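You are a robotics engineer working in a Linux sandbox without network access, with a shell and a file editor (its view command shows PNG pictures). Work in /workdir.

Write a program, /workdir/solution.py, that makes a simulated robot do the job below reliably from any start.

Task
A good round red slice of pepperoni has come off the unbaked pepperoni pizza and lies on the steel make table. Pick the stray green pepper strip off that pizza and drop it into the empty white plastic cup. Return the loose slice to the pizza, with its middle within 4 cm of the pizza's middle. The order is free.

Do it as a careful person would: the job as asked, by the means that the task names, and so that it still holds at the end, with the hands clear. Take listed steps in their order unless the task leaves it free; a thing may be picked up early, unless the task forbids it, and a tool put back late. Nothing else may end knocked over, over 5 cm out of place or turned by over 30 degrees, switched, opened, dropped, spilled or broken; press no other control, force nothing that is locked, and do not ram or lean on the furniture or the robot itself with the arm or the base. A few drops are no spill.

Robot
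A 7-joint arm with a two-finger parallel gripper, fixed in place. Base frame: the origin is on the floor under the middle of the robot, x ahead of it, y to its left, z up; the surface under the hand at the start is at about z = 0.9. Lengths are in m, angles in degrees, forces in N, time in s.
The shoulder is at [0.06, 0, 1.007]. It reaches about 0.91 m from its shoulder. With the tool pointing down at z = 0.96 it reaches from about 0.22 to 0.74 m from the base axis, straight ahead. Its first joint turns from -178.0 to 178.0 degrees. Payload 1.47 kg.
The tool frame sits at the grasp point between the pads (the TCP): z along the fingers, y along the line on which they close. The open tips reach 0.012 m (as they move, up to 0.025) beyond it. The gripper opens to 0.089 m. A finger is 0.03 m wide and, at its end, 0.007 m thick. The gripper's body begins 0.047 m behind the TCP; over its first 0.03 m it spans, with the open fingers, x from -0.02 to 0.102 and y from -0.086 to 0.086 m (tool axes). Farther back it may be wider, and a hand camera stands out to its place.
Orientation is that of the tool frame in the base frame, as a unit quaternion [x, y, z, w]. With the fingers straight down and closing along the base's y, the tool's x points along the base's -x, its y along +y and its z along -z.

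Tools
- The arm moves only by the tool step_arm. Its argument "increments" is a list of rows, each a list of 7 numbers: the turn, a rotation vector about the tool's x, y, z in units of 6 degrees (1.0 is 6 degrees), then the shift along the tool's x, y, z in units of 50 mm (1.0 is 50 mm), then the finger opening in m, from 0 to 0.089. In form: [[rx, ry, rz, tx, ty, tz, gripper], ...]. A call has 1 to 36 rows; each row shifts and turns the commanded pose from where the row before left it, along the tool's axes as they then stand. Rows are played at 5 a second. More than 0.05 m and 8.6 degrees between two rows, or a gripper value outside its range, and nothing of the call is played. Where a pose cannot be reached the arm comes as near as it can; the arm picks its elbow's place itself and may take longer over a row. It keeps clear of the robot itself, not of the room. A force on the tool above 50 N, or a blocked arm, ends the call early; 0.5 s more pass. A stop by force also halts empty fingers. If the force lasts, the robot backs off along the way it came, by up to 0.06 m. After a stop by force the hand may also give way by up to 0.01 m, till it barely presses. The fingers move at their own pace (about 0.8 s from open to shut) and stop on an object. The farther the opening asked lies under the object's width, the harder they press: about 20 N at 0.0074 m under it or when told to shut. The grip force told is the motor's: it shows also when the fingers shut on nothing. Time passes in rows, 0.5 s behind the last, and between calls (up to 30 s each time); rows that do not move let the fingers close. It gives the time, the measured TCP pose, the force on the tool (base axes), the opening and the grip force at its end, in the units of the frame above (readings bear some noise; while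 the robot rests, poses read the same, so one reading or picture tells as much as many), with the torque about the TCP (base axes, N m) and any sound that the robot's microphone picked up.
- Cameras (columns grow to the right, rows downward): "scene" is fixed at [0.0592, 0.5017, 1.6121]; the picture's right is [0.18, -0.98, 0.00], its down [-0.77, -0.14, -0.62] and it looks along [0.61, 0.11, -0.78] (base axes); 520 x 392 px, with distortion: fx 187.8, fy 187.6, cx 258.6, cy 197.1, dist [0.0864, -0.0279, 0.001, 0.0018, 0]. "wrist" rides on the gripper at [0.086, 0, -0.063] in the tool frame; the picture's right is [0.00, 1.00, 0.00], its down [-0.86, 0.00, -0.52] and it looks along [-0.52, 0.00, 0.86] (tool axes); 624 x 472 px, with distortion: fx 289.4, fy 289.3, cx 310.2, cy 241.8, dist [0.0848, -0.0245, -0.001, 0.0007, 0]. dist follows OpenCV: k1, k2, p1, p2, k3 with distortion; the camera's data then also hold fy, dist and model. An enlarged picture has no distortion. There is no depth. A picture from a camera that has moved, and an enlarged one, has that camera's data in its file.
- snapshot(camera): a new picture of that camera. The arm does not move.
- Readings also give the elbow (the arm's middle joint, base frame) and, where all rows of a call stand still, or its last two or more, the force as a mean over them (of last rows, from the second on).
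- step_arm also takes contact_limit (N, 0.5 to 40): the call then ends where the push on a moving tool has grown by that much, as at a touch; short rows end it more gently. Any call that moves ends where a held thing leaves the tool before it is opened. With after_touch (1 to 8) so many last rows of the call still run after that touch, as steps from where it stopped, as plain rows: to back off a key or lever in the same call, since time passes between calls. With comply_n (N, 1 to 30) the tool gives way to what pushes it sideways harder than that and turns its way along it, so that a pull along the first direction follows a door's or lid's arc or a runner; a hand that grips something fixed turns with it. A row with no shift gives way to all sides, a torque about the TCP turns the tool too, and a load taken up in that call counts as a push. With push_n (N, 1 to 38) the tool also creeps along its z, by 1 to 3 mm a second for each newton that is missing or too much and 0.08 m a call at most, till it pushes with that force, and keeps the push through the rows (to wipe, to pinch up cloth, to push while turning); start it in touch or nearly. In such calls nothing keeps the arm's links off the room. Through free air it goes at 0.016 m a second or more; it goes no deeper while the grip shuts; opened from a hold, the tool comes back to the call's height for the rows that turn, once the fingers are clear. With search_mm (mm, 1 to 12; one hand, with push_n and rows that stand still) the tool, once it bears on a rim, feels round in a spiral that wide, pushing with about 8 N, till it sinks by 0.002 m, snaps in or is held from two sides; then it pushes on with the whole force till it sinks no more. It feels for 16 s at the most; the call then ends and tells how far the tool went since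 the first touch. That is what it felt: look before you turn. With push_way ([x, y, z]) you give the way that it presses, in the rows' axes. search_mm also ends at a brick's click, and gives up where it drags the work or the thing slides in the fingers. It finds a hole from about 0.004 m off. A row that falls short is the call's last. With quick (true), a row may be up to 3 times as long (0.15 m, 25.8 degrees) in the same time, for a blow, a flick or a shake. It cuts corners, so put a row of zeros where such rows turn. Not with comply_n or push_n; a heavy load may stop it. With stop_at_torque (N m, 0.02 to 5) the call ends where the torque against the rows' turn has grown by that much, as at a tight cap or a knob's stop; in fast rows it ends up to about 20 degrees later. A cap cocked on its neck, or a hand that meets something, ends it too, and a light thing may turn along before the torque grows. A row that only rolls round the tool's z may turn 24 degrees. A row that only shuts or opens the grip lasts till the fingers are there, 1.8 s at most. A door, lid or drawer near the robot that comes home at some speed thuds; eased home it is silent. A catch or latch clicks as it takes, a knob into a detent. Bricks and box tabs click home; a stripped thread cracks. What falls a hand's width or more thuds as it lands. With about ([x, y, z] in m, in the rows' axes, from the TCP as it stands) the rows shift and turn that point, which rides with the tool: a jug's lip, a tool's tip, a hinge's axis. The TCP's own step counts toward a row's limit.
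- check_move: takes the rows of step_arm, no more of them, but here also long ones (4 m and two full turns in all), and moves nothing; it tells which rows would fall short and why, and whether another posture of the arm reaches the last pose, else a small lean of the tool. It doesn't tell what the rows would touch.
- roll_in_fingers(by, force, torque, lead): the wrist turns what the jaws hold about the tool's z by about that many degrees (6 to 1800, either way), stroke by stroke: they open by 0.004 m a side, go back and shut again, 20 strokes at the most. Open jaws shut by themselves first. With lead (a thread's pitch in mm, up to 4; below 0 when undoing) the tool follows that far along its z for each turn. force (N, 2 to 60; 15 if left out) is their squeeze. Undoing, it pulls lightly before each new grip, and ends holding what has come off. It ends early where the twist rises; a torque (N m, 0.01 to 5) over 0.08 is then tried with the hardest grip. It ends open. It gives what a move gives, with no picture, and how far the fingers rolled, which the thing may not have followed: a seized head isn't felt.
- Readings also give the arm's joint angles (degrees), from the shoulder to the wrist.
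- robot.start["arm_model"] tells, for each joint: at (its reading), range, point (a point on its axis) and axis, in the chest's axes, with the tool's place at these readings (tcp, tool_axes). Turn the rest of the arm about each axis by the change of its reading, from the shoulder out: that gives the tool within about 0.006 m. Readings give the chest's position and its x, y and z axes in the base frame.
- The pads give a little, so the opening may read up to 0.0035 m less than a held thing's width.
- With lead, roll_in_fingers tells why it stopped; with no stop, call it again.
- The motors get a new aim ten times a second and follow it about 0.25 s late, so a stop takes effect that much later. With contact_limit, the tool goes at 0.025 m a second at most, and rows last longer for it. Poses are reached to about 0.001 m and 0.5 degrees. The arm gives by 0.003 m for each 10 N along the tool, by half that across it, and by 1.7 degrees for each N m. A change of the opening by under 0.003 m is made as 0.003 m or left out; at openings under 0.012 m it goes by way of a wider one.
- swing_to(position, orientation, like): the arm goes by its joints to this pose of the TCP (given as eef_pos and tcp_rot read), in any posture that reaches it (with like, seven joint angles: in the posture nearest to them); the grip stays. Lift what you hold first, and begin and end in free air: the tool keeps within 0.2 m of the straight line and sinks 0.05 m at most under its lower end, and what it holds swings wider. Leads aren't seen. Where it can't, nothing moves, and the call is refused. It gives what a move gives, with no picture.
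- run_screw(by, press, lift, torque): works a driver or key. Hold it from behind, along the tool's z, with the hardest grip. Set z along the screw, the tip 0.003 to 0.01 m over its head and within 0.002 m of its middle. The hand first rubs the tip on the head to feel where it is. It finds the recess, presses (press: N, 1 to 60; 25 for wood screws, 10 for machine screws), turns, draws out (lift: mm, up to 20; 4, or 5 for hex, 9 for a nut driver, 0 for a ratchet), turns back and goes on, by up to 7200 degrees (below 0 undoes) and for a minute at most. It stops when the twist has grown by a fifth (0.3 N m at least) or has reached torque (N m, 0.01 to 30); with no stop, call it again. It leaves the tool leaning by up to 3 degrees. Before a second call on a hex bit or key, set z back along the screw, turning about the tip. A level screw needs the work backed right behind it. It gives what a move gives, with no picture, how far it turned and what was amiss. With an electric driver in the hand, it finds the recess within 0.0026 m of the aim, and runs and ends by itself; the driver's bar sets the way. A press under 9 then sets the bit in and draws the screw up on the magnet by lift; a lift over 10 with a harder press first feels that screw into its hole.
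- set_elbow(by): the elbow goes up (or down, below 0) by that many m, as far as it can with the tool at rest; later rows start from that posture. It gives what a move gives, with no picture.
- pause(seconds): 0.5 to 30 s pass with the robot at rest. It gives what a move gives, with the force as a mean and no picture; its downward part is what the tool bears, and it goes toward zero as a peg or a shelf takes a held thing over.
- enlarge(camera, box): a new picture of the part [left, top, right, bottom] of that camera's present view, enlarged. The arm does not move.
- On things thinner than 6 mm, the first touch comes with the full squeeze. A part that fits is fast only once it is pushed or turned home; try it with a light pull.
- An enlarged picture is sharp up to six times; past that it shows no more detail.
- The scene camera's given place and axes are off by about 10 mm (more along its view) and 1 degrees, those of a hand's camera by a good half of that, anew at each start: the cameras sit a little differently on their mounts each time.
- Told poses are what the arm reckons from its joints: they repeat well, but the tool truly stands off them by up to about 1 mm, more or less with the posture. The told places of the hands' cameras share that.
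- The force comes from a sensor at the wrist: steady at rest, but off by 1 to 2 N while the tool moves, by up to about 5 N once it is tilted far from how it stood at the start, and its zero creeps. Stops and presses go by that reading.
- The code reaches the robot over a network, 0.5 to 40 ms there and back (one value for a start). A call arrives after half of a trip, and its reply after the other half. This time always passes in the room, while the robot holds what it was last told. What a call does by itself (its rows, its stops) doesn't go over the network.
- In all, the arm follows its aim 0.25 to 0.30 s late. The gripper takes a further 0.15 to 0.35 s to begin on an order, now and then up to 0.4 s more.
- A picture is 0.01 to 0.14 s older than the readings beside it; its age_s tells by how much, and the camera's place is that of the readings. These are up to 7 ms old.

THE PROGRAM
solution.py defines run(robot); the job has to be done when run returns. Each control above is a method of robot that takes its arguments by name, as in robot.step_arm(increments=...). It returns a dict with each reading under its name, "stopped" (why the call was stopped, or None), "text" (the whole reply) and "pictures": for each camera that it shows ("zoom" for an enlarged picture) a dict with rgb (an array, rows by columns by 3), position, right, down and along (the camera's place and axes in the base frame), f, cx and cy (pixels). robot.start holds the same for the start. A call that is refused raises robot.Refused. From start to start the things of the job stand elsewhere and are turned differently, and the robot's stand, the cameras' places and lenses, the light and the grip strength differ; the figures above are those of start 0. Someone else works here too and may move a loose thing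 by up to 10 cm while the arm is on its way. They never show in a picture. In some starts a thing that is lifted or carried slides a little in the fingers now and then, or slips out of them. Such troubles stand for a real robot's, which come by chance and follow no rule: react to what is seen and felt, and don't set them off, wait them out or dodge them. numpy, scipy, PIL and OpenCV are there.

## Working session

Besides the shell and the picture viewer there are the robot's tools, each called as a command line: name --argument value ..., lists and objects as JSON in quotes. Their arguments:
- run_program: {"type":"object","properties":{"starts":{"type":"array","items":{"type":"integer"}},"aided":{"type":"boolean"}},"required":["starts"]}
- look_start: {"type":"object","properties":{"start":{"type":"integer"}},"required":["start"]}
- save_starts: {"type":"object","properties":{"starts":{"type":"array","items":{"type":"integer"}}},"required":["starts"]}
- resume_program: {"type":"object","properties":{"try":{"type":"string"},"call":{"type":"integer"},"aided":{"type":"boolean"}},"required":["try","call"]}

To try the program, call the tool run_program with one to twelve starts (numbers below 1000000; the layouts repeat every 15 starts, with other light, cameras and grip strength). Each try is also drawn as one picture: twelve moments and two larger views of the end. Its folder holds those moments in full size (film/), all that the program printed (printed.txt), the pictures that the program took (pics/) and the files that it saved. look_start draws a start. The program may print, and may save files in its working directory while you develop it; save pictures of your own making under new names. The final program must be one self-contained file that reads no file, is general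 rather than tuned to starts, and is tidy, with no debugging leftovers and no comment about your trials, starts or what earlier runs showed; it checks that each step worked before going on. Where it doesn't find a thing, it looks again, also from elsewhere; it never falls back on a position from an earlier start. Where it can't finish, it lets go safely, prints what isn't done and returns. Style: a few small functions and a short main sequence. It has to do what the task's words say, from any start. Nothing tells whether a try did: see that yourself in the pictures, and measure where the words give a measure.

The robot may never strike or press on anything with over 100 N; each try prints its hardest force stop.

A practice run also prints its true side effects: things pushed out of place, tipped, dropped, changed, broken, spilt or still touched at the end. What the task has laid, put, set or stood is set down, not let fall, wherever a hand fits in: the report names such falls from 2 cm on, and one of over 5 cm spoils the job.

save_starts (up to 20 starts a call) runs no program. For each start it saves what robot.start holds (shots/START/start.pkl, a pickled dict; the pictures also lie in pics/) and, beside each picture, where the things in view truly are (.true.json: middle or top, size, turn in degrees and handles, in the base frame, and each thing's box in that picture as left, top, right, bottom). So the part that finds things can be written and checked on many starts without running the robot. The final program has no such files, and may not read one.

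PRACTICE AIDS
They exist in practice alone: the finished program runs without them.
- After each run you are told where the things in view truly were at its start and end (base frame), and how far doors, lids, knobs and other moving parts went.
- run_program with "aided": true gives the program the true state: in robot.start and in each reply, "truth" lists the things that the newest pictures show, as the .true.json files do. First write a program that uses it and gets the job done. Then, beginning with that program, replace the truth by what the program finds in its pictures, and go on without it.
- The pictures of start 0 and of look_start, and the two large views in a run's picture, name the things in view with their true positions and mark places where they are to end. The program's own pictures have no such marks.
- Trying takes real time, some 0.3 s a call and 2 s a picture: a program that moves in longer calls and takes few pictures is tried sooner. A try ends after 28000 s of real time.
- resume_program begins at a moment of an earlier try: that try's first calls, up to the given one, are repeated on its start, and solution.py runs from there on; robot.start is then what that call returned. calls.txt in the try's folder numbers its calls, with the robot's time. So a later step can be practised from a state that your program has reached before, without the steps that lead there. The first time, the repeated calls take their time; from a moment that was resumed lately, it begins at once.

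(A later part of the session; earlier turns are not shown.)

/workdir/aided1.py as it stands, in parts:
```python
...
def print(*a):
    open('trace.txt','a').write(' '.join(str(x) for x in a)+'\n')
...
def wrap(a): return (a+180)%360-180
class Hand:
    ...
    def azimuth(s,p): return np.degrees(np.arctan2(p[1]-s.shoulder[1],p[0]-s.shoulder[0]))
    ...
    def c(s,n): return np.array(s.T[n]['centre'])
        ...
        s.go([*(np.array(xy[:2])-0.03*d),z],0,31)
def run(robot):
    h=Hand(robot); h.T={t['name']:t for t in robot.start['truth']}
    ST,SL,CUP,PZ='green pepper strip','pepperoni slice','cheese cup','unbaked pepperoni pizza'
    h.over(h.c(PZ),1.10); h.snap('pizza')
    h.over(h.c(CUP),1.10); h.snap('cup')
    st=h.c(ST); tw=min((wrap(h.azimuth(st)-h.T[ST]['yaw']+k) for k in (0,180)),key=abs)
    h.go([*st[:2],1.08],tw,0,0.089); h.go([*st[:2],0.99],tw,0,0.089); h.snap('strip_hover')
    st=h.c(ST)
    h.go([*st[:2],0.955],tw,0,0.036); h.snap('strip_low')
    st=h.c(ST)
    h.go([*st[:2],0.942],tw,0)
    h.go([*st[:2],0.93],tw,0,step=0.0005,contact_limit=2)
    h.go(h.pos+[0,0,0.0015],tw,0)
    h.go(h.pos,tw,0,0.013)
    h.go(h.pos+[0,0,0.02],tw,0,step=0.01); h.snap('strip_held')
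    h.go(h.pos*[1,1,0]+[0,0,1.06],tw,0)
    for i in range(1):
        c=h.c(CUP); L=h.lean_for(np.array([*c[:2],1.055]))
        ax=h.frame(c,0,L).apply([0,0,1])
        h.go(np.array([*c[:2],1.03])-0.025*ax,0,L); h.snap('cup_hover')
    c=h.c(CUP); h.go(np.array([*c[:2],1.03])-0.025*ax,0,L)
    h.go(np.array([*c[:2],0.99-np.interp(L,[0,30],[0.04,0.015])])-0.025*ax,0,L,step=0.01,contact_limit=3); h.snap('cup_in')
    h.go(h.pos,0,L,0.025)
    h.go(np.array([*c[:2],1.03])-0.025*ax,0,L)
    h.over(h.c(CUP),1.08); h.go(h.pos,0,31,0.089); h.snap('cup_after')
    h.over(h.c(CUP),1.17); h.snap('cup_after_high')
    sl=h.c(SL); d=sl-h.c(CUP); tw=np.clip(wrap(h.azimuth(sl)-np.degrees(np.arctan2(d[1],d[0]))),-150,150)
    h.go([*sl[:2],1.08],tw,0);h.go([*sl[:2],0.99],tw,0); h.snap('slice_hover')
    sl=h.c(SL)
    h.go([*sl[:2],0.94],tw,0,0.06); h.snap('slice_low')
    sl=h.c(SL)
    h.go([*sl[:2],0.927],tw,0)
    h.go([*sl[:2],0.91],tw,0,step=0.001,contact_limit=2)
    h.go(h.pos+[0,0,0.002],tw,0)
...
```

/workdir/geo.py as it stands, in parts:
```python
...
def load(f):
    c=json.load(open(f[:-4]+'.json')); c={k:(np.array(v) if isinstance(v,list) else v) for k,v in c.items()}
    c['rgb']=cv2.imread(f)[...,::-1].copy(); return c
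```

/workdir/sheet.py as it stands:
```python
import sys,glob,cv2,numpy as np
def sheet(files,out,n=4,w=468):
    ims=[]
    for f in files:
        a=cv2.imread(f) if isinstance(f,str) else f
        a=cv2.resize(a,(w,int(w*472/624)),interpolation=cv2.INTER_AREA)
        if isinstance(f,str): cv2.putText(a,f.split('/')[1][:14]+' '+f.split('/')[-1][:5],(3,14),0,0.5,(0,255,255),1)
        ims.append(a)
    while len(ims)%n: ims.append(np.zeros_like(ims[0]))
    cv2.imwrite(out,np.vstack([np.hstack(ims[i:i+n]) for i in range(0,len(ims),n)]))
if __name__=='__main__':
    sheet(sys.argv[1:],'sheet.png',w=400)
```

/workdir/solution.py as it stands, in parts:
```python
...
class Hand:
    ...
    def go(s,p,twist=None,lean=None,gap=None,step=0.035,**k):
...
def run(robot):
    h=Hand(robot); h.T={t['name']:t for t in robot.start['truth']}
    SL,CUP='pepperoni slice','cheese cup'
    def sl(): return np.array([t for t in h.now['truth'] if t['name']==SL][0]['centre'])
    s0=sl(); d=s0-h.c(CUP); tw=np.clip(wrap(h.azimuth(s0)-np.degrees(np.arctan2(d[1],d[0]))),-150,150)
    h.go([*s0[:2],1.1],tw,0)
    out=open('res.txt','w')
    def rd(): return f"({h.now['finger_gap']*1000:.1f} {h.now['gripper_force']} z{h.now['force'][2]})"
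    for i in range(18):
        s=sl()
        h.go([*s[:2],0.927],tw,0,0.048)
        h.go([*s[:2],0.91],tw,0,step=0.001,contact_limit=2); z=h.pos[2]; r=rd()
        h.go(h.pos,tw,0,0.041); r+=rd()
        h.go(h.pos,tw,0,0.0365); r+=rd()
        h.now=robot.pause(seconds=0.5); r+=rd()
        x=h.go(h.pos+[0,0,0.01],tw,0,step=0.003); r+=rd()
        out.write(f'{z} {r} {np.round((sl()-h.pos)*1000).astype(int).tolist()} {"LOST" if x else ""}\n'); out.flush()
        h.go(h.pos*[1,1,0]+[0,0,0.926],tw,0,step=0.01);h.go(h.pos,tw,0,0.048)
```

```bash
cd /workdir; tail -n 20 runs/008_*/res.txt
```

```text
==> runs/008_start1/res.txt <==
0.9232 (48.0 0.4 z0.8)(40.3 2.0 z2.7)(36.9 4.5 z3.1)(36.9 4.1 z3.2)(36.9 3.6 z0.3) [2, -1, -24] 
0.9235 (47.7 0.1 z0.8)(34.4 9.2 z3.3)(37.5 3.3 z2.9)(37.5 3.4 z2.9)(37.2 2.0 z0.2) [-1, 1, -23] 
0.9232 (48.4 0.1 z0.5)(35.7 0.1 z1.7)(38.1 3.5 z3.4)(37.5 3.3 z3.0)(40.3 2.2 z-0.3) [2, 0, -32] LOST
0.9232 (47.7 0.1 z0.5)(41.2 1.6 z2.0)(37.2 2.6 z2.7)(37.2 2.8 z2.6)(37.2 3.0 z0.0) [-1, 0, -23] 
0.923 (48.0 0.0 z0.7)(38.7 2.0 z2.5)(37.2 3.3 z2.8)(37.2 3.6 z2.8)(37.2 2.4 z-0.1) [0, 1, -23] 
0.9232 (48.0 0.0 z0.6)(41.2 1.6 z2.0)(36.0 0.0 z2.1)(32.9 15.6 z2.3)(37.2 1.4 z0.0) [1, 0, -23] LOST
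0.9232 (48.0 0.1 z0.3)(41.2 0.1 z2.0)(37.2 5.0 z2.7)(36.0 1.4 z0.5)(36.0 1.0 z0.0) [0, 1, -23] 
0.9232 (48.0 0.1 z0.6)(40.9 0.0 z1.7)(37.2 2.5 z2.8)(37.2 2.4 z2.6)(40.3 1.6 z0.2) [0, 0, -32] LOST
0.9232 (47.7 0.0 z0.4)(40.9 0.1 z2.3)(36.3 3.6 z3.4)(36.3 2.6 z3.5)(36.0 1.9 z-0.2) [-1, 0, -23] 
0.9231 (48.0 0.5 z0.2)(40.9 0.0 z1.4)(36.9 2.4 z2.6)(36.9 2.1 z2.7)(36.3 1.6 z-0.2) [0, 1, -23] 
0.9232 (47.1 0.0 z0.4)(39.1 1.4 z2.1)(36.9 0.5 z0.9)(37.2 1.8 z0.1)(37.2 1.6 z-0.3) [1, 1, -22] 
0.9231 (48.0 0.0 z0.5)(41.2 0.1 z2.1)(36.9 1.8 z2.6)(36.9 1.9 z2.8)(36.9 1.2 z0.0) [-1, 0, -23] 
0.9234 (47.7 0.0 z0.7)(40.9 0.0 z2.0)(37.5 2.5 z3.3)(37.5 0.1 z1.1)(36.9 1.8 z-0.1) [1, 0, -24] 
0.9232 (47.7 0.0 z0.3)(40.9 0.0 z2.2)(36.9 3.2 z3.6)(36.3 2.0 z3.7)(36.0 1.7 z-0.1) [0, 0, -23] 
0.9233 (48.0 0.3 z0.1)(41.2 0.6 z1.7)(34.1 3.6 z1.3)(37.5 0.9 z0.2)(36.3 0.0 z-0.3) [-1, 1, -34] 
0.923 (48.4 0.0 z0.2)(38.7 1.8 z2.2)(35.3 4.4 z3.5)(35.3 3.2 z3.5)(34.7 2.3 z-0.4) [1, 0, -23] 
0.9232 (47.7 0.2 z0.6)(40.9 0.1 z1.8)(33.5 5.3 z4.1)(36.3 1.1 z2.8)(36.0 1.2 z-0.3) [-1, 0, -23] 
0.9231 (48.0 0.3 z0.4)(41.2 0.2 z2.0)(45.9 0.0 z1.7)(37.2 1.7 z2.3)(36.9 1.4 z-0.3) [1, 0, -23] 

==> runs/008_start4/res.txt <==
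0.9232 (48.0 0.0 z0.5)(41.6 1.7 z2.1)(37.6 3.4 z3.4)(37.6 3.4 z3.2)(37.6 3.7 z-0.1) [1, 2, -23] 
0.9231 (48.0 0.1 z1.1)(40.4 8.0 z3.1)(36.8 1.1 z2.4)(37.6 3.2 z2.6)(37.6 3.4 z0.0) [0, -1, -23] 
0.9233 (48.0 0.1 z0.5)(41.2 2.7 z2.8)(37.6 3.4 z2.7)(37.6 3.6 z2.6)(37.6 3.7 z0.0) [-1, 0, -22] 
0.9231 (48.0 0.0 z0.5)(41.2 2.1 z2.7)(33.2 12.5 z4.8)(37.2 3.6 z2.9)(36.8 2.7 z-0.1) [0, 0, -23] 
0.9231 (48.4 0.2 z0.5)(41.6 0.2 z2.3)(36.8 9.9 z3.5)(39.6 5.5 z1.8)(42.8 1.8 z-0.3) [0, 0, -32] LOST
0.923 (48.4 0.1 z0.6)(40.8 0.2 z2.5)(36.4 2.3 z3.1)(36.4 3.0 z3.2)(36.4 2.3 z0.0) [0, 0, -23] 
0.9232 (48.4 0.0 z0.8)(41.2 0.1 z2.3)(36.4 1.8 z3.1)(36.4 2.1 z3.3)(36.4 1.3 z-0.1) [0, -1, -22] 
0.9231 (48.4 0.2 z0.4)(41.2 0.3 z2.3)(37.2 2.0 z3.6)(37.2 2.3 z3.4)(37.2 1.7 z-0.2) [-1, 0, -23] 
0.9231 (48.0 0.0 z0.9)(40.8 0.1 z1.8)(37.2 2.9 z1.1)(36.8 1.5 z0.6)(36.8 1.8 z-0.1) [-1, 0, -23] 
0.9232 (47.6 0.2 z0.2)(40.8 0.6 z2.1)(36.8 1.8 z3.1)(36.8 2.2 z2.9)(36.8 2.4 z-0.1) [0, 0, -23] 
0.9233 (47.6 0.0 z0.4)(41.6 0.0 z2.0)(34.0 17.0 z3.8)(36.0 8.4 z2.1)(36.0 1.7 z0.0) [0, 1, -22] 
0.9232 (48.0 0.1 z0.9)(41.2 0.5 z2.5)(37.2 3.2 z1.7)(36.8 1.8 z0.7)(36.8 1.8 z0.1) [0, 1, -23] 
0.9233 (47.6 0.0 z1.0)(40.8 0.2 z2.1)(37.6 4.6 z3.1)(36.8 3.0 z3.1)(36.4 1.7 z-0.1) [0, 0, -22] 
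0.923 (48.4 0.0 z0.6)(41.6 0.7 z2.0)(35.2 14.9 z1.8)(38.8 11.7 z2.5)(36.8 1.7 z0.2) [0, 0, -23] 
0.9232 (48.0 0.0 z0.7)(38.4 2.1 z2.4)(34.0 0.1 z2.3)(35.2 2.0 z3.3)(35.2 2.6 z-0.1) [0, 0, -22] 
0.9232 (48.0 0.1 z0.5)(41.2 0.4 z2.3)(35.6 4.6 z3.9)(35.2 3.6 z3.9)(33.2 0.0 z-0.2) [0, 1, -31] 
0.923 (48.4 0.1 z0.5)(40.8 0.2 z1.9)(36.8 1.9 z3.4)(36.8 2.1 z3.4)(36.4 2.1 z0.0) [-1, -1, -23] 
0.9233 (48.4 0.1 z0.3)(39.2 2.4 z2.3)(36.0 2.2 z2.9)(36.0 2.0 z3.0)(36.0 1.6 z0.0) [-1, -2, -23] 
```

```bash
cd /workdir; python3 - <<'E'
s=open('solution.py').read()
s=s.replace("0.048)","0.052)")
s=s.replace("h.go(h.pos,tw,0,0.041); r+=rd()\n        h.go(h.pos,tw,0,0.0365); r+=rd()","h.go(h.pos+[0,0,0.0012],tw,0); h.go(h.pos,tw,0,0.041); r+=rd()")
s=s.replace("r+=rd()\n        out.write","r+=rd()\n        if not x: x=h.go(h.pos+[0.04,0.04*(-1)**i,0],tw,0,step=0.02) or h.go(np.array([*s0[:2],h.pos[2]]),tw,0,step=0.02); r+=rd()\n        out.write")
s=s.replace("h.pos+[0.04,0.04*(-1)**i,0]","h.pos+d*[0.5,0.5,0]").replace("range(18)","range(14)")
open('solution.py','w').write(s)
E
```

```text
(no output)
```

run_program --starts '[4,1]' --aided true

```text
start 4: the program ran to its end; ended at 172 s after 137 calls; force stops 0; side effects: none; picture: runs/009_start4/film.png
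truly, at the start (base frame, m): green pepper strip middle [0.263, 0.461, 0.916], turned -51.0 degrees; cheese cup middle [0.551, 0.292, 0.945], turned 12.0 degrees; pepperoni slice middle [0.524, 0.145, 0.901], turned 23.0 degrees; unbaked pepperoni pizza middle [0.266, 0.535, 0.909], turned 20.0 degrees; pizza screen middle [0.266, 0.535, 0.902], turned -45.0 degrees; make table right drawer middle [0.326, 0.397, 0.764], slid to 0.0 (shut 0.0, open 0.343); infrared thermometer middle [0.576, 0.613, 0.916], turned 155.0 degrees; infrared thermometer button middle [0.585, 0.632, 0.935], slid to -0.0 (shut 0.0, open 0.002)
truly, at the end (base frame, m): green pepper strip middle [0.263, 0.461, 0.916], turned -51.0 degrees; cheese cup middle [0.551, 0.292, 0.945], turned 12.0 degrees; pepperoni slice middle [0.524, 0.146, 0.901], turned 35.0 degrees; unbaked pepperoni pizza middle [0.266, 0.535, 0.909], turned 20.0 degrees; takeaway wing box middle [0.686, 0.021, 0.92], turned -45.0 degrees; takeaway wing box lid middle [0.685, 0.021, 0.958], turned to -0.0 degrees (shut 0.0, open 150.0)
truly, parts that move: make table right drawer slides from 0 (shut) to 343 (open) mm: 0 at the start, 0 to 0 on the way, 0 at the end; infrared thermometer button slides from 0 (shut) to 2 (open) mm: -0 at the start, -0 to -0 on the way, -0 at the end; takeaway wing box lid turns from 0 (shut) to 150 (open) degrees: -0 at the start, -0 to -0 on the way, -0 at the end

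start 1: the program ran to its end; ended at 171 s after 138 calls; force stops 0; side effects: none; picture: runs/009_start1/film.png
truly, at the start (base frame, m): green pepper strip middle [0.355, 0.387, 0.916], turned -51.0 degrees; cheese cup middle [0.686, 0.263, 0.945], turned 14.0 degrees; pepperoni slice middle [0.568, 0.316, 0.901], turned 143.0 degrees; unbaked pepperoni pizza middle [0.358, 0.462, 0.909], turned 20.0 degrees; pizza screen middle [0.358, 0.462, 0.902], turned -45.0 degrees
truly, at the end (base frame, m): green pepper strip middle [0.322, 0.406, 0.916], turned -53.0 degrees; cheese cup middle [0.686, 0.263, 0.945], turned 14.0 degrees; pepperoni slice middle [0.482, 0.355, 0.904], turned 148.0 degrees; unbaked pepperoni pizza middle [0.327, 0.48, 0.909], turned 18.0 degrees; infrared thermometer middle [0.668, 0.54, 0.916], turned 155.0 degrees; pizza screen middle [0.358, 0.462, 0.902], turned -45.0 degrees; takeaway wing box lid middle [0.72, 0.056, 0.958], turned to -0.0 degrees (shut 0.0, open 150.0)
truly, parts that move: infrared thermometer button slides from 0 (shut) to 2 (open) mm: -0 at the start, -0 to -0 on the way, -0 at the end; takeaway wing box lid turns from 0 (shut) to 150 (open) degrees: -0 at the start, -0 to -0 on the way, -0 at the end; ticket print button slides from 0 (shut) to 2 (open) mm: -0 at the start, -0 to -0 on the way, -0 at the end; make table right drawer slides from 0 (shut) to 343 (open) mm: 0 at the start, 0 to 0 on the way, 0 at the end
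```

```bash
cd /workdir; tail -n 20 runs/009_*/res.txt
```

```text
==> runs/009_start1/res.txt <==
0.9227 (52.1 0.1 z0.7)(41.5 1.3 z2.6)(41.5 1.6 z2.7)(41.2 0.9 z0.1)(41.2 1.4 z-0.1) [0, 0, -24] 
0.9225 (52.1 0.1 z0.8)(34.7 8.8 z2.5)(41.2 1.2 z0.1)(41.2 1.6 z0.0)(40.3 0.0 z-0.1) [-58, 27, -33] 
0.9226 (51.5 0.0 z0.9)(41.2 0.5 z1.2)(41.2 1.5 z1.3)(40.9 1.2 z-0.2)(40.3 0.1 z-0.2) [0, 0, -28] 
0.9229 (51.5 0.1 z0.6)(40.9 1.0 z0.3)(40.9 1.1 z0.8)(41.2 1.3 z-0.4)(41.2 1.8 z0.3) [0, 0, -22] 
0.9226 (52.1 0.5 z0.7)(41.5 0.8 z0.8)(41.5 0.7 z1.2)(41.5 1.1 z-0.2)(41.5 0.7 z-0.9) [0, 0, -24] 
0.9226 (52.4 0.0 z0.9)(40.9 0.1 z1.2)(41.5 0.8 z0.4)(40.9 0.0 z-0.1)(40.9 0.1 z-0.4) [0, 0, -33] 
0.9225 (52.1 0.1 z0.7)(41.2 0.8 z1.1)(41.2 0.8 z1.2)(41.2 1.0 z-0.5)(41.2 0.9 z0.1) [0, 0, -22] 
0.9225 (52.4 0.3 z0.5)(34.7 0.1 z3.3)(41.5 1.1 z0.7)(41.2 1.1 z0.0) [0, 1, -23] LOST
0.9225 (52.4 0.6 z0.8)(41.2 0.1 z1.1)(41.5 1.5 z0.7)(41.5 1.0 z-0.2)(40.9 0.1 z-0.1) [-2, 0, -33] 
0.9226 (52.1 0.1 z0.7)(39.7 1.6 z2.1)(39.7 1.4 z2.4)(39.7 1.3 z-0.3)(38.7 0.1 z-0.1) [11, -4, -32] LOST
0.9229 (52.1 0.2 z0.6)(41.5 1.0 z1.2)(41.5 1.4 z1.5)(41.5 1.0 z-0.2)(40.9 0.0 z0.1) [-86, 39, -30] 
0.9264 (52.1 0.1 z0.3)(41.2 0.1 z0.9)(41.2 0.0 z1.1)(40.9 0.1 z-0.3)(40.9 0.1 z0.3) [-86, 39, -34] 
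0.9264 (52.1 0.2 z0.5)(41.2 0.3 z0.5)(41.2 1.2 z0.6)(40.9 0.1 z-0.6)(40.9 0.0 z-0.4) [-86, 39, -34] 
0.9265 (52.1 0.0 z-0.1)(41.2 0.5 z0.7)(41.2 0.2 z0.9)(41.2 0.0 z-0.4)(41.2 0.1 z0.1) [-86, 39, -34] 

==> runs/009_start4/res.txt <==
0.9227 (52.0 0.0 z0.6)(41.6 1.4 z1.2)(41.6 1.0 z1.3)(41.6 0.5 z0.0)(41.6 0.8 z-0.1) [0, 0, -24] 
0.9225 (52.4 0.0 z0.6)(40.8 1.4 z0.4)(40.8 0.9 z0.5)(40.8 1.3 z0.1)(40.8 1.2 z-0.2) [0, 0, -23] LOST
0.9226 (51.6 0.3 z0.6)(41.2 1.4 z1.2)(41.2 1.2 z1.3)(41.2 1.1 z-0.3)(40.8 0.1 z-0.1) [-6, -37, -32] LOST
0.9226 (51.6 0.3 z0.3)(41.2 1.0 z0.9)(41.2 1.6 z0.9)(41.2 0.9 z0.0)(40.8 0.0 z-0.2) [1, 2, -33] LOST
0.9227 (51.6 0.0 z0.3)(41.2 0.8 z1.0)(41.2 0.6 z1.0)(41.2 0.8 z0.1)(41.2 1.4 z0.2) [-1, -2, -23] 
0.9225 (52.0 0.1 z0.3)(40.4 8.9 z0.2)(41.6 1.0 z1.3)(41.6 1.2 z0.2) [0, 2, -22] LOST
0.9228 (51.6 0.3 z0.4)(41.2 0.8 z0.7)(41.6 1.4 z1.0)(41.2 0.7 z0.2)(40.8 0.2 z0.1) [-8, -40, -33] 
0.9227 (51.6 0.8 z0.6)(41.2 0.5 z1.1)(41.6 1.7 z1.1)(41.6 0.8 z0.1)(41.2 0.6 z-0.1) [-1, 0, -24] 
0.9227 (52.0 0.4 z0.6)(41.6 1.5 z1.3)(41.2 1.3 z1.0)(41.2 0.0 z0.1)(41.2 0.1 z0.1) [0, 0, -33] 
0.9225 (51.6 0.1 z0.5)(41.2 1.4 z0.9)(41.2 1.5 z1.4)(41.2 0.3 z-0.1)(40.8 0.8 z0.1) [-1, 0, -23] 
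0.9225 (52.0 0.3 z0.8)(41.6 1.4 z1.4)(41.6 1.1 z1.5)(41.6 0.9 z0.1)(40.8 0.0 z0.4) [-14, -73, -33] 
0.9227 (52.0 0.3 z0.8)(41.2 1.2 z0.8)(41.6 0.8 z1.1)(41.6 0.6 z-0.2)(41.6 0.4 z-0.3) [0, 0, -23] 
0.9224 (52.4 0.2 z0.6)(36.8 10.4 z6.2)(37.6 3.5 z2.4)(40.8 0.2 z-0.1) [0, -1, -24] LOST
0.9227 (52.4 0.3 z0.7)(41.2 0.6 z1.6)(41.6 1.5 z0.3)(42.0 1.0 z-0.1)(41.2 0.7 z-0.2) [0, 0, -24] 
```

```bash
cd /workdir; python3 - <<'E'
s=open('solution.py').read()
s=s.replace("h.go(h.pos+[0,0,0.0012],tw,0); h.go(h.pos,tw,0,0.041); r+=rd()","h.go(h.pos+[0,0,0.0019],tw,0); h.go(h.pos,tw,0,0.040); r+=rd()")
s=s.replace("h.go(h.pos+d*[0.5,0.5,0],tw,0,step=0.02)","h.go(s0*[1,1,0]+[-0.07,-0.02,h.pos[2]],tw,0,step=0.02)")
s=s.replace("h.go(h.pos+[0,0,0.01],tw,0,step=0.003)","h.go(h.pos+[0,0,0.02],tw,0,step=0.005)")
s=s.replace("""{"LOST" if x else ""}""","""{[t for t in h.now["truth"] if t["name"]==SL][0]["tilt"]} {"LOST" if x else ""}""").replace("""f'{z} {r}""","""f'''{z} {r}""").replace("""else ""}\\n')""","""else ""}\\n''')""")
open('solution.py','w').write(s)
E
tail -12 solution.py
```

```text
    out=open('res.txt','w')
    def rd(): return f"({h.now['finger_gap']*1000:.1f} {h.now['gripper_force']} z{h.now['force'][2]})"
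    for i in range(14):
        s=sl()
        h.go([*s[:2],0.927],tw,0,0.052)
        h.go([*s[:2],0.91],tw,0,step=0.001,contact_limit=2); z=h.pos[2]; r=rd()
        h.go(h.pos+[0,0,0.0019],tw,0); h.go(h.pos,tw,0,0.040); r+=rd()
        h.now=robot.pause(seconds=0.5); r+=rd()
        x=h.go(h.pos+[0,0,0.02],tw,0,step=0.005); r+=rd()
        if not x: x=h.go(s0*[1,1,0]+[-0.07,-0.02,h.pos[2]],tw,0,step=0.02) or h.go(np.array([*s0[:2],h.pos[2]]),tw,0,step=0.02); r+=rd()
        out.write(f'''{z} {r} {np.round((sl()-h.pos)*1000).astype(int).tolist()} {[t for t in h.now["truth"] if t["name"]==SL][0]["tilt"]} {"LOST" if x else ""}\n'''); out.flush()
        h.go(h.pos*[1,1,0]+[0,0,0.926],tw,0,step=0.01);h.go(h.pos,tw,0,0.052)
```

run_program --starts '[4,1,2]' --aided true

```text
start 4: the program ran to its end; ended at 170 s after 136 calls; force stops 0; side effects: none; picture: runs/010_start4/film.png
truly, at the start (base frame, m): green pepper strip middle [0.263, 0.461, 0.916], turned -51.0 degrees; cheese cup middle [0.551, 0.292, 0.945], turned 12.0 degrees; pepperoni slice middle [0.524, 0.145, 0.901], turned 23.0 degrees; unbaked pepperoni pizza middle [0.266, 0.535, 0.909], turned 20.0 degrees; pizza screen middle [0.266, 0.535, 0.902], turned -45.0 degrees; make table right drawer middle [0.326, 0.397, 0.764], slid to 0.0 (shut 0.0, open 0.343); infrared thermometer middle [0.576, 0.613, 0.916], turned 155.0 degrees; infrared thermometer button middle [0.585, 0.632, 0.935], slid to -0.0 (shut 0.0, open 0.002)
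truly, at the end (base frame, m): green pepper strip middle [0.263, 0.461, 0.916], turned -51.0 degrees; cheese cup middle [0.551, 0.292, 0.945], turned 12.0 degrees; pepperoni slice middle [0.523, 0.144, 0.901], turned 35.0 degrees; unbaked pepperoni pizza middle [0.266, 0.535, 0.909], turned 20.0 degrees; takeaway wing box middle [0.686, 0.021, 0.92], turned -45.0 degrees; takeaway wing box lid middle [0.685, 0.021, 0.958], turned to -0.0 degrees (shut 0.0, open 150.0)
truly, parts that move: make table right drawer slides from 0 (shut) to 343 (open) mm: 0 at the start, 0 to 0 on the way, 0 at the end; infrared thermometer button slides from 0 (shut) to 2 (open) mm: -0 at the start, -0 to -0 on the way, -0 at the end; takeaway wing box lid turns from 0 (shut) to 150 (open) degrees: -0 at the start, -0 to -0 on the way, -0 at the end

start 1: the program ran to its end; ended at 190 s after 141 calls; force stops 0; side effects: none; picture: runs/010_start1/film.png
truly, at the start (base frame, m): green pepper strip middle [0.355, 0.387, 0.916], turned -51.0 degrees; cheese cup middle [0.686, 0.263, 0.945], turned 14.0 degrees; pepperoni slice middle [0.568, 0.316, 0.901], turned 143.0 degrees; unbaked pepperoni pizza middle [0.358, 0.462, 0.909], turned 20.0 degrees; pizza screen middle [0.358, 0.462, 0.902], turned -45.0 degrees
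truly, at the end (base frame, m): green pepper strip middle [0.355, 0.387, 0.916], turned -51.0 degrees; cheese cup middle [0.686, 0.263, 0.945], turned 14.0 degrees; pepperoni slice middle [0.577, 0.336, 0.901], turned 142.0 degrees; unbaked pepperoni pizza middle [0.358, 0.462, 0.909], turned 20.0 degrees; infrared thermometer middle [0.668, 0.54, 0.916], turned 155.0 degrees; pizza screen middle [0.358, 0.462, 0.902], turned -45.0 degrees; takeaway wing box middle [0.721, 0.057, 0.92], turned -45.0 degrees; takeaway wing box lid middle [0.72, 0.056, 0.958], turned to -0.0 degrees (shut 0.0, open 150.0)
truly, parts that move: infrared thermometer button slides from 0 (shut) to 2 (open) mm: -0 at the start, -0 to -0 on the way, -0 at the end; takeaway wing box lid turns from 0 (shut) to 150 (open) degrees: -0 at the start, -0 to -0 on the way, -0 at the end; ticket print button slides from 0 (shut) to 2 (open) mm: -0 at the start, -0 to -0 on the way, -0 at the end; make table right drawer slides from 0 (shut) to 343 (open) mm: 0 at the start, 0 to 0 on the way, 0 at the end

start 2: the program ran to its end; ended at 169 s after 134 calls; force stops 0; side effects: none; picture: runs/010_start2/film.png
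truly, at the start (base frame, m): green pepper strip middle [0.324, 0.348, 0.916], turned -51.0 degrees; cheese cup middle [0.622, 0.27, 0.945], turned 151.0 degrees; pepperoni slice middle [0.571, 0.142, 0.901], turned 23.0 degrees; unbaked pepperoni pizza middle [0.327, 0.422, 0.909], turned 20.0 degrees
truly, at the end (base frame, m): green pepper strip middle [0.324, 0.348, 0.916], turned -51.0 degrees; cheese cup middle [0.622, 0.27, 0.945], turned 151.0 degrees; pepperoni slice middle [0.571, 0.141, 0.901], turned 23.0 degrees; unbaked pepperoni pizza middle [0.327, 0.422, 0.909], turned 20.0 degrees; takeaway wing box middle [0.686, 0.021, 0.92], turned -45.0 degrees; takeaway wing box lid middle [0.685, 0.021, 0.958], turned to -0.0 degrees (shut 0.0, open 150.0); infrared thermometer middle [0.636, 0.5, 0.916], turned 155.0 degrees; pizza screen middle [0.327, 0.422, 0.902], turned -45.0 degrees; infrared thermometer button middle [0.645, 0.519, 0.935], slid to -0.0 (shut 0.0, open 0.002); ticket print button middle [0.89, 0.41, 0.966], slid to -0.0 (shut 0.0, open 0.002)
truly, parts that move: takeaway wing box lid turns from 0 (shut) to 150 (open) degrees: -0 at the start, -0 to -0 on the way, -0 at the end; infrared thermometer button slides from 0 (shut) to 2 (open) mm: -0 at the start, -0 to -0 on the way, -0 at the end; ticket print button slides from 0 (shut) to 2 (open) mm: -0 at the start, -0 to -0 on the way, -0 at the end; make table right drawer slides from 0 (shut) to 343 (open) mm: 0 at the start, 0 to 0 on the way, 0 at the end; pizza box lid turns from 0 (shut) to 115 (open) degrees: -0 at the start, -0 to -0 on the way, -0 at the end
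```

```bash
cd /workdir; tail -n 20 runs/010_*/res.txt | sed 's/^0.92[0-9]* ([^)]*)//'
```

```text
==> runs/010_start1/res.txt <==
(40.0 0.1 z2.8)(40.0 0.2 z2.8)(40.0 0.0 z0.0)(40.0 0.1 z0.0) [1, 0, -44] 0 
(40.0 0.1 z2.2)(40.0 0.2 z2.4)(40.0 0.0 z0.2)(40.0 0.1 z0.6) [2, 2, -44] 0 
(40.3 0.4 z2.6)(40.3 0.5 z2.6)(40.0 0.1 z0.1)(40.0 0.1 z0.0) [2, 3, -43] 0 
(38.7 1.2 z3.1)(38.7 0.5 z3.0)(38.4 0.0 z-0.3)(38.4 0.1 z0.4) [3, 5, -43] 0 
(39.7 0.1 z2.5)(39.7 0.0 z2.6)(39.7 0.1 z-0.7)(39.7 0.0 z0.0) [4, 7, -44] 0 
(39.7 0.0 z3.0)(39.7 0.0 z3.3)(39.7 0.1 z-0.1)(39.7 0.1 z0.1) [4, 8, -43] 0 
(40.0 0.3 z3.2)(40.0 1.0 z3.1)(39.7 0.0 z-0.1)(39.7 0.1 z0.2) [5, 10, -43] 0 
(40.0 0.6 z2.6)(40.0 1.5 z2.3)(39.7 0.1 z-0.1)(39.7 0.2 z0.2) [5, 10, -43] 0 
(40.0 0.2 z2.6)(40.0 0.5 z2.6)(39.7 0.1 z-0.4)(39.7 0.0 z0.2) [5, 10, -44] 0 
(40.0 0.0 z2.5)(40.0 0.1 z2.4)(40.0 0.0 z-0.4)(40.0 0.0 z0.0) [6, 12, -43] 0 
(40.0 0.3 z2.4)(40.0 0.3 z2.4)(40.0 0.0 z-0.9)(40.0 0.0 z-0.1) [7, 14, -44] 0 
(40.0 0.1 z2.5)(40.0 0.0 z2.5)(40.0 0.0 z-0.3)(40.0 0.2 z0.0) [8, 17, -43] 0 
(40.3 1.3 z2.2)(39.7 0.0 z3.0)(39.7 0.0 z-0.4)(39.7 0.0 z-0.3) [7, 16, -43] 0 
(39.7 0.2 z2.6)(39.7 0.6 z2.8)(39.7 0.1 z-0.3)(39.7 0.1 z-0.2) [9, 19, -43] 0 

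==> runs/010_start2/res.txt <==
(40.6 1.7 z1.0)(40.3 0.9 z1.0)(40.3 0.9 z-0.4)(40.3 1.2 z0.5) [0, 0, -24] 0 
(40.3 1.0 z2.5)(40.6 1.4 z2.8)(40.3 1.2 z0.0)(40.3 0.4 z0.6) [0, 0, -24] 0 
(40.3 0.8 z2.2)(40.3 1.4 z2.4)(40.3 1.4 z-0.6)(40.3 1.8 z-0.2) [1, 1, -24] 0 
(40.6 2.3 z0.4)(40.0 1.1 z0.5)(40.0 1.2 z0.4)(40.0 0.7 z0.2) [0, -2, -24] 0 
(40.6 1.5 z0.6)(40.3 1.1 z0.7)(40.3 0.6 z0.0)(40.3 1.2 z0.1) [1, 0, -24] 0 
(40.0 1.5 z0.8)(40.0 0.8 z1.3)(40.0 1.6 z0.3)(40.0 1.4 z-0.1) [1, 0, -24] 0 
(40.6 1.2 z0.7)(40.3 0.9 z0.8)(40.3 0.8 z0.3)(40.3 0.8 z0.3) [0, 0, -25] 0 
(41.3 1.7 z1.2)(40.3 0.6 z0.8)(40.3 0.9 z-0.2) [0, 0, -24] 0 LOST
(49.6 0.1 z0.4)(40.3 1.5 z2.9)(40.3 1.3 z-0.1)(40.3 1.4 z0.3) [0, 0, -24] 0 
(48.3 1.6 z0.7)(40.3 1.1 z1.5)(40.3 1.0 z0.1)(40.3 0.9 z0.7) [1, 0, -24] 1 
(40.6 1.6 z0.4)(40.3 0.8 z2.4)(40.0 1.2 z0.3) [0, -1, -24] 1 LOST
(40.6 0.9 z1.2)(49.6 0.2 z0.9)(41.3 3.3 z0.2) [1, 1, -24] 0 LOST
(40.6 0.9 z0.6)(38.4 16.8 z4.6)(41.6 1.6 z0.5) [-1, 0, -33] 0 LOST
(40.3 1.3 z0.7)(40.3 0.6 z0.9)(40.3 0.9 z0.5)(40.0 0.8 z1.0) [0, -1, -24] 0 

==> runs/010_start4/res.txt <==
(40.0 0.5 z2.9)(40.0 0.7 z2.6)(40.0 0.1 z-0.1)(40.0 0.0 z-0.3) [2, 0, -44] 0 
(39.6 9.2 z0.4)(40.8 1.4 z3.9)(40.4 0.3 z0.3) [-6, 3, -26] 0 LOST
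(39.6 0.5 z2.8)(39.6 0.6 z2.9)(39.6 0.1 z0.0)(39.6 0.1 z0.2) [-3, 1, -44] 0 
(39.6 0.0 z2.6)(39.6 0.3 z2.6)(39.6 0.0 z0.0)(39.2 0.2 z0.2) [-7, 1, -43] 0 
(39.6 0.3 z2.7)(39.6 0.1 z2.9)(39.6 0.0 z0.1)(39.6 0.1 z0.2) [-10, 2, -44] 0 
(39.6 0.1 z2.5)(39.6 0.3 z2.6)(39.6 0.1 z-0.1)(39.6 0.0 z-0.1) [-14, 3, -44] 0 
(40.4 2.1 z0.7)(40.4 1.2 z0.0)(40.4 1.7 z-0.2)(40.4 1.4 z0.6) [0, 0, -22] 0 
(40.4 3.6 z1.2)(49.6 0.1 z-0.1)(40.8 1.6 z0.2) [-1, 1, -24] 2 LOST
(40.4 3.3 z0.3)(39.6 1.3 z0.2)(39.6 1.0 z0.0)(39.6 1.1 z0.4) [0, 0, -24] 0 
(40.4 2.0 z0.5)(40.0 1.2 z0.9)(40.0 1.2 z-0.1)(40.0 1.0 z-0.7) [0, 1, -24] 0 
(40.4 1.2 z0.5)(40.4 1.3 z0.8)(40.4 0.7 z0.2)(40.4 0.8 z0.1) [0, -1, -23] 0 
(40.0 1.4 z1.0)(39.6 1.5 z1.2)(39.6 0.8 z0.0)(39.6 1.0 z0.2) [0, 0, -24] 0 
(40.4 0.8 z0.3)(40.4 1.7 z0.0)(40.4 1.1 z-0.1)(40.4 1.2 z0.2) [0, -1, -23] 0 
(40.8 2.0 z0.4)(48.8 0.0 z0.0)(40.0 0.2 z0.1) [0, 1, -28] 0 LOST
```

```bash
cd /workdir; python3 - <<'E'
s=open('aided1.py').read()
s=s[:s.index("def run(robot)")]+'''
def run(robot):
    h=Hand(robot); h.T={t['name']:t for t in robot.start['truth']}
    SL,CUP='pepperoni slice','cheese cup'
    def sl(): return np.array([t for t in h.now['truth'] if t['name']==SL][0]['centre'])
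    s0=sl(); d=s0-h.c(CUP); tw=np.clip(wrap(h.azimuth(s0)-np.degrees(np.arctan2(d[1],d[0]))),-150,150)
    h.go([*s0[:2],1.1],tw,0)
    res=[]
    def rd(): return [h.now['finger_gap']*1000,h.now['gripper_force'],h.now['force'][2],*h.now['moment'][:2]]
    for i in range(6):
      for up in (0.0012,0.0,-0.0012):
       for ask in (0.0415,0.040):
        s=sl()
        h.go([*s[:2],0.926],tw,0,0.052)
        h.go([*s[:2],0.91],tw,0,step=0.001,contact_limit=2)
        h.go(h.pos+[0,0,up],tw,0); h.go(h.pos,tw,0,ask); r=[rd()]
        h.now=robot.pause(seconds=0.5); r+=[rd()]
        x=h.go(h.pos+[0,0,0.02],tw,0,step=0.005); r+=[rd()]; a=sl()[2]>0.91; b=None
        if a:
            x=h.go(s0*[1,1,0]+[-0.07,-0.02,h.pos[2]],tw,0,step=0.02); x=h.go(np.array([*s0[:2],h.pos[2]]),tw,0,step=0.02); r+=[rd()]; b=bool(sl()[2]>0.91)
        res.append(dict(up=up,ask=ask,r=r,a=bool(a),b=b)); json.dump(res,open('res.json','w'))
        h.go(h.pos*[1,1,0]+[0,0,0.926],tw,0,step=0.01);h.go(h.pos,tw,0,0.052)
'''
open('solution.py','w').write(s)
E
cat > agg.py <<'E'
import json,glob,sys,numpy as np
for f in sorted(glob.glob(f'runs/{sys.argv[1]}_*/res.json')):
    R=json.load(open(f)); print(f)
    for k in sorted({(r['up'],r['ask']) for r in R}):
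        q=[r for r in R if (r['up'],r['ask'])==k]
        ch=[any(abs(x[0]-k[1]*1000)>1.5 or x[1]>4 for x in r['r'][:3]) for r in q]
        print(' ',k,' '.join(('C' if c else '.')+('L' if not r['a'] else 'd' if not r['b'] else '+') for c,r in zip(ch,q)),'Fz %.1f grip %.1f maxgrip %.1f'%(np.median([r['r'][1][2] for r in q]),np.median([r['r'][2][1] for r in q]),max(x[1] for r in q for x in r['r'])))
E
```

```text
(no output)
```

run_program --starts '[4,1,2]' --aided true

```text
start 4: the program ran to its end; ended at 422 s after 344 calls; force stops 0; side effects: none; picture: runs/011_start4/film.png
truly, at the start (base frame, m): green pepper strip middle [0.263, 0.461, 0.916], turned -51.0 degrees; cheese cup middle [0.551, 0.292, 0.945], turned 12.0 degrees; pepperoni slice middle [0.524, 0.145, 0.901], turned 23.0 degrees; unbaked pepperoni pizza middle [0.266, 0.535, 0.909], turned 20.0 degrees; pizza screen middle [0.266, 0.535, 0.902], turned -45.0 degrees; make table right drawer middle [0.326, 0.397, 0.764], slid to 0.0 (shut 0.0, open 0.343); infrared thermometer middle [0.576, 0.613, 0.916], turned 155.0 degrees; infrared thermometer button middle [0.585, 0.632, 0.935], slid to -0.0 (shut 0.0, open 0.002)
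truly, at the end (base frame, m): green pepper strip middle [0.263, 0.461, 0.916], turned -51.0 degrees; cheese cup middle [0.551, 0.292, 0.945], turned 12.0 degrees; pepperoni slice middle [0.524, 0.145, 0.901], turned 34.0 degrees; unbaked pepperoni pizza middle [0.266, 0.535, 0.909], turned 20.0 degrees; takeaway wing box middle [0.686, 0.021, 0.92], turned -45.0 degrees; takeaway wing box lid middle [0.685, 0.021, 0.958], turned to -0.0 degrees (shut 0.0, open 150.0)
truly, parts that move: make table right drawer slides from 0 (shut) to 343 (open) mm: 0 at the start, 0 to 0 on the way, 0 at the end; infrared thermometer button slides from 0 (shut) to 2 (open) mm: -0 at the start, -0 to -0 on the way, -0 at the end; takeaway wing box lid turns from 0 (shut) to 150 (open) degrees: -0 at the start, -0 to -0 on the way, -0 at the end

start 1: the program ran to its end; ended at 416 s after 349 calls; force stops 0; side effects: none; picture: runs/011_start1/film.png
truly, at the start (base frame, m): green pepper strip middle [0.355, 0.387, 0.916], turned -51.0 degrees; cheese cup middle [0.686, 0.263, 0.945], turned 14.0 degrees; pepperoni slice middle [0.568, 0.316, 0.901], turned 143.0 degrees; unbaked pepperoni pizza middle [0.358, 0.462, 0.909], turned 20.0 degrees; pizza screen middle [0.358, 0.462, 0.902], turned -45.0 degrees
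truly, at the end (base frame, m): green pepper strip middle [0.355, 0.387, 0.916], turned -51.0 degrees; cheese cup middle [0.686, 0.263, 0.945], turned 14.0 degrees; pepperoni slice middle [0.568, 0.316, 0.901], turned 140.0 degrees; unbaked pepperoni pizza middle [0.358, 0.462, 0.909], turned 20.0 degrees; infrared thermometer middle [0.668, 0.54, 0.916], turned 155.0 degrees; pizza screen middle [0.358, 0.462, 0.902], turned -45.0 degrees; takeaway wing box lid middle [0.72, 0.056, 0.958], turned to -0.0 degrees (shut 0.0, open 150.0)
truly, parts that move: infrared thermometer button slides from 0 (shut) to 2 (open) mm: -0 at the start, -0 to -0 on the way, -0 at the end; takeaway wing box lid turns from 0 (shut) to 150 (open) degrees: -0 at the start, -0 to -0 on the way, -0 at the end; ticket print button slides from 0 (shut) to 2 (open) mm: -0 at the start, -0 to -0 on the way, -0 at the end; make table right drawer slides from 0 (shut) to 343 (open) mm: 0 at the start, 0 to 0 on the way, 0 at the end

start 2: the program ran to its end; ended at 419 s after 346 calls; force stops 0; side effects: none; picture: runs/011_start2/film.png
truly, at the start (base frame, m): green pepper strip middle [0.324, 0.348, 0.916], turned -51.0 degrees; cheese cup middle [0.622, 0.27, 0.945], turned 151.0 degrees; pepperoni slice middle [0.571, 0.142, 0.901], turned 23.0 degrees; unbaked pepperoni pizza middle [0.327, 0.422, 0.909], turned 20.0 degrees
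truly, at the end (base frame, m): green pepper strip middle [0.324, 0.348, 0.916], turned -51.0 degrees; cheese cup middle [0.622, 0.27, 0.945], turned 151.0 degrees; pepperoni slice middle [0.571, 0.143, 0.901], turned 23.0 degrees; unbaked pepperoni pizza middle [0.327, 0.422, 0.909], turned 20.0 degrees; takeaway wing box middle [0.686, 0.021, 0.92], turned -45.0 degrees; takeaway wing box lid middle [0.685, 0.021, 0.958], turned to -0.0 degrees (shut 0.0, open 150.0); infrared thermometer middle [0.636, 0.5, 0.916], turned 155.0 degrees; pizza screen middle [0.327, 0.422, 0.902], turned -45.0 degrees; infrared thermometer button middle [0.645, 0.519, 0.935], slid to -0.0 (shut 0.0, open 0.002); ticket print button middle [0.89, 0.41, 0.966], slid to -0.0 (shut 0.0, open 0.002)
truly, parts that move: takeaway wing box lid turns from 0 (shut) to 150 (open) degrees: -0 at the start, -0 to -0 on the way, -0 at the end; infrared thermometer button slides from 0 (shut) to 2 (open) mm: -0 at the start, -0 to -0 on the way, -0 at the end; ticket print button slides from 0 (shut) to 2 (open) mm: -0 at the start, -0 to -0 on the way, -0 at the end; make table right drawer slides from 0 (shut) to 343 (open) mm: 0 at the start, 0 to 0 on the way, 0 at the end; pizza box lid turns from 0 (shut) to 115 (open) degrees: -0 at the start, -0 to -0 on the way, -0 at the end
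```

```bash
cd /workdir; python3 agg.py 011
```

```text
runs/011_start1/res.json
  (-0.0012, 0.04) .+ .+ C+ .d .+ .+ Fz 4.2 grip 1.6 maxgrip 4.3
  (-0.0012, 0.0415) CL .d .L .d .L .+ Fz 4.4 grip 0.6 maxgrip 3.2
  (0.0, 0.04) .+ .+ .+ .+ .+ .L Fz 2.5 grip 1.1 maxgrip 2.9
  (0.0, 0.0415) .d .d .d .d .+ .d Fz 2.3 grip 1.3 maxgrip 2.3
  (0.0012, 0.04) .+ .+ .+ .+ .d .+ Fz 0.9 grip 1.1 maxgrip 2.1
  (0.0012, 0.0415) .+ .L .L .+ .+ .+ Fz 0.6 grip 1.0 maxgrip 1.6
runs/011_start2/res.json
  (-0.0012, 0.04) .+ CL CL .+ .+ .+ Fz 5.0 grip 1.0 maxgrip 8.1
  (-0.0012, 0.0415) .+ .L .+ .+ .+ .+ Fz 5.2 grip 0.8 maxgrip 2.8
  (0.0, 0.04) .+ .L CL .+ .+ .+ Fz 3.0 grip 1.1 maxgrip 2.6
  (0.0, 0.0415) .+ .d .+ .+ .+ .+ Fz 3.0 grip 1.1 maxgrip 1.8
  (0.0012, 0.04) .L .+ CL .+ .+ .+ Fz 1.2 grip 1.2 maxgrip 5.2
  (0.0012, 0.0415) .+ .L .+ .+ .+ .d Fz 1.4 grip 0.9 maxgrip 1.6
runs/011_start4/res.json
  (-0.0012, 0.04) .d C+ .+ .+ .+ .+ Fz 5.8 grip 1.6 maxgrip 9.8
  (-0.0012, 0.0415) CL .+ .+ C+ C+ CL Fz 3.5 grip 1.1 maxgrip 16.1
  (0.0, 0.04) .+ C+ .+ .+ .+ .+ Fz 2.9 grip 1.2 maxgrip 2.4
  (0.0, 0.0415) CL CL .L .+ .d .L Fz 2.7 grip 0.9 maxgrip 7.0
  (0.0012, 0.04) CL .+ .+ .+ .d .+ Fz 1.2 grip 1.2 maxgrip 15.6
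  (0.0012, 0.0415) .+ CL CL .+ .+ .+ Fz 0.9 grip 0.4 maxgrip 6.7
```

```bash
cd /workdir; ls . runs; python3 - <<'E'
import json,glob,sys,cv2,numpy as np
sys.path.insert(0,'.')
from sheet import sheet
ims=[]
for d in sorted(glob.glob('runs/004_*'))[:8]:
    L=json.load(open(d+'/log.json')); F=sorted(glob.glob(d+'/pics/*.png'))[2:]
    for l,f in zip(L,F):
        if l['tag'] in('cup_after','cup_after_high'):
            a=cv2.imread(f); h,w=a.shape[:2]
            a=a[150:350,212:412] if l['tag']=='cup_after' else a[175:315,242:382]
            a=cv2.resize((255*(a/255)**0.6).astype(np.uint8),(300,300),interpolation=cv2.INTER_CUBIC)
            cv2.putText(a,d[9:]+' '+l['tag'][4:],(3,14),0,0.5,(0,255,255),1); ims.append(a)
cv2.imwrite('sheet.png',np.vstack([np.hstack(ims[i:i+4]) for i in range(0,16,4)]))
E
```

```text
.:
agg.py
aided1.py
cm.py
geo.py
ov.py
ov_s0.png
ov_s1.png
ov_w0.png
ov_w1.png
pics
runs
sheet.png
sheet.py
shots
solution.py
start0
tr.py

runs:
002_start0
003_start0
004_start1
004_start10
004_start11
004_start13
004_start16
004_start2
004_start3
004_start4
004_start6
004_start7
005_start1
005_start4
005_start7
006_start2
006_start4
007_start1
007_start4
008_start1
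008_start4
009_start1
009_start4
010_start1
010_start2
010_start4
011_start1
011_start2
011_start4
```

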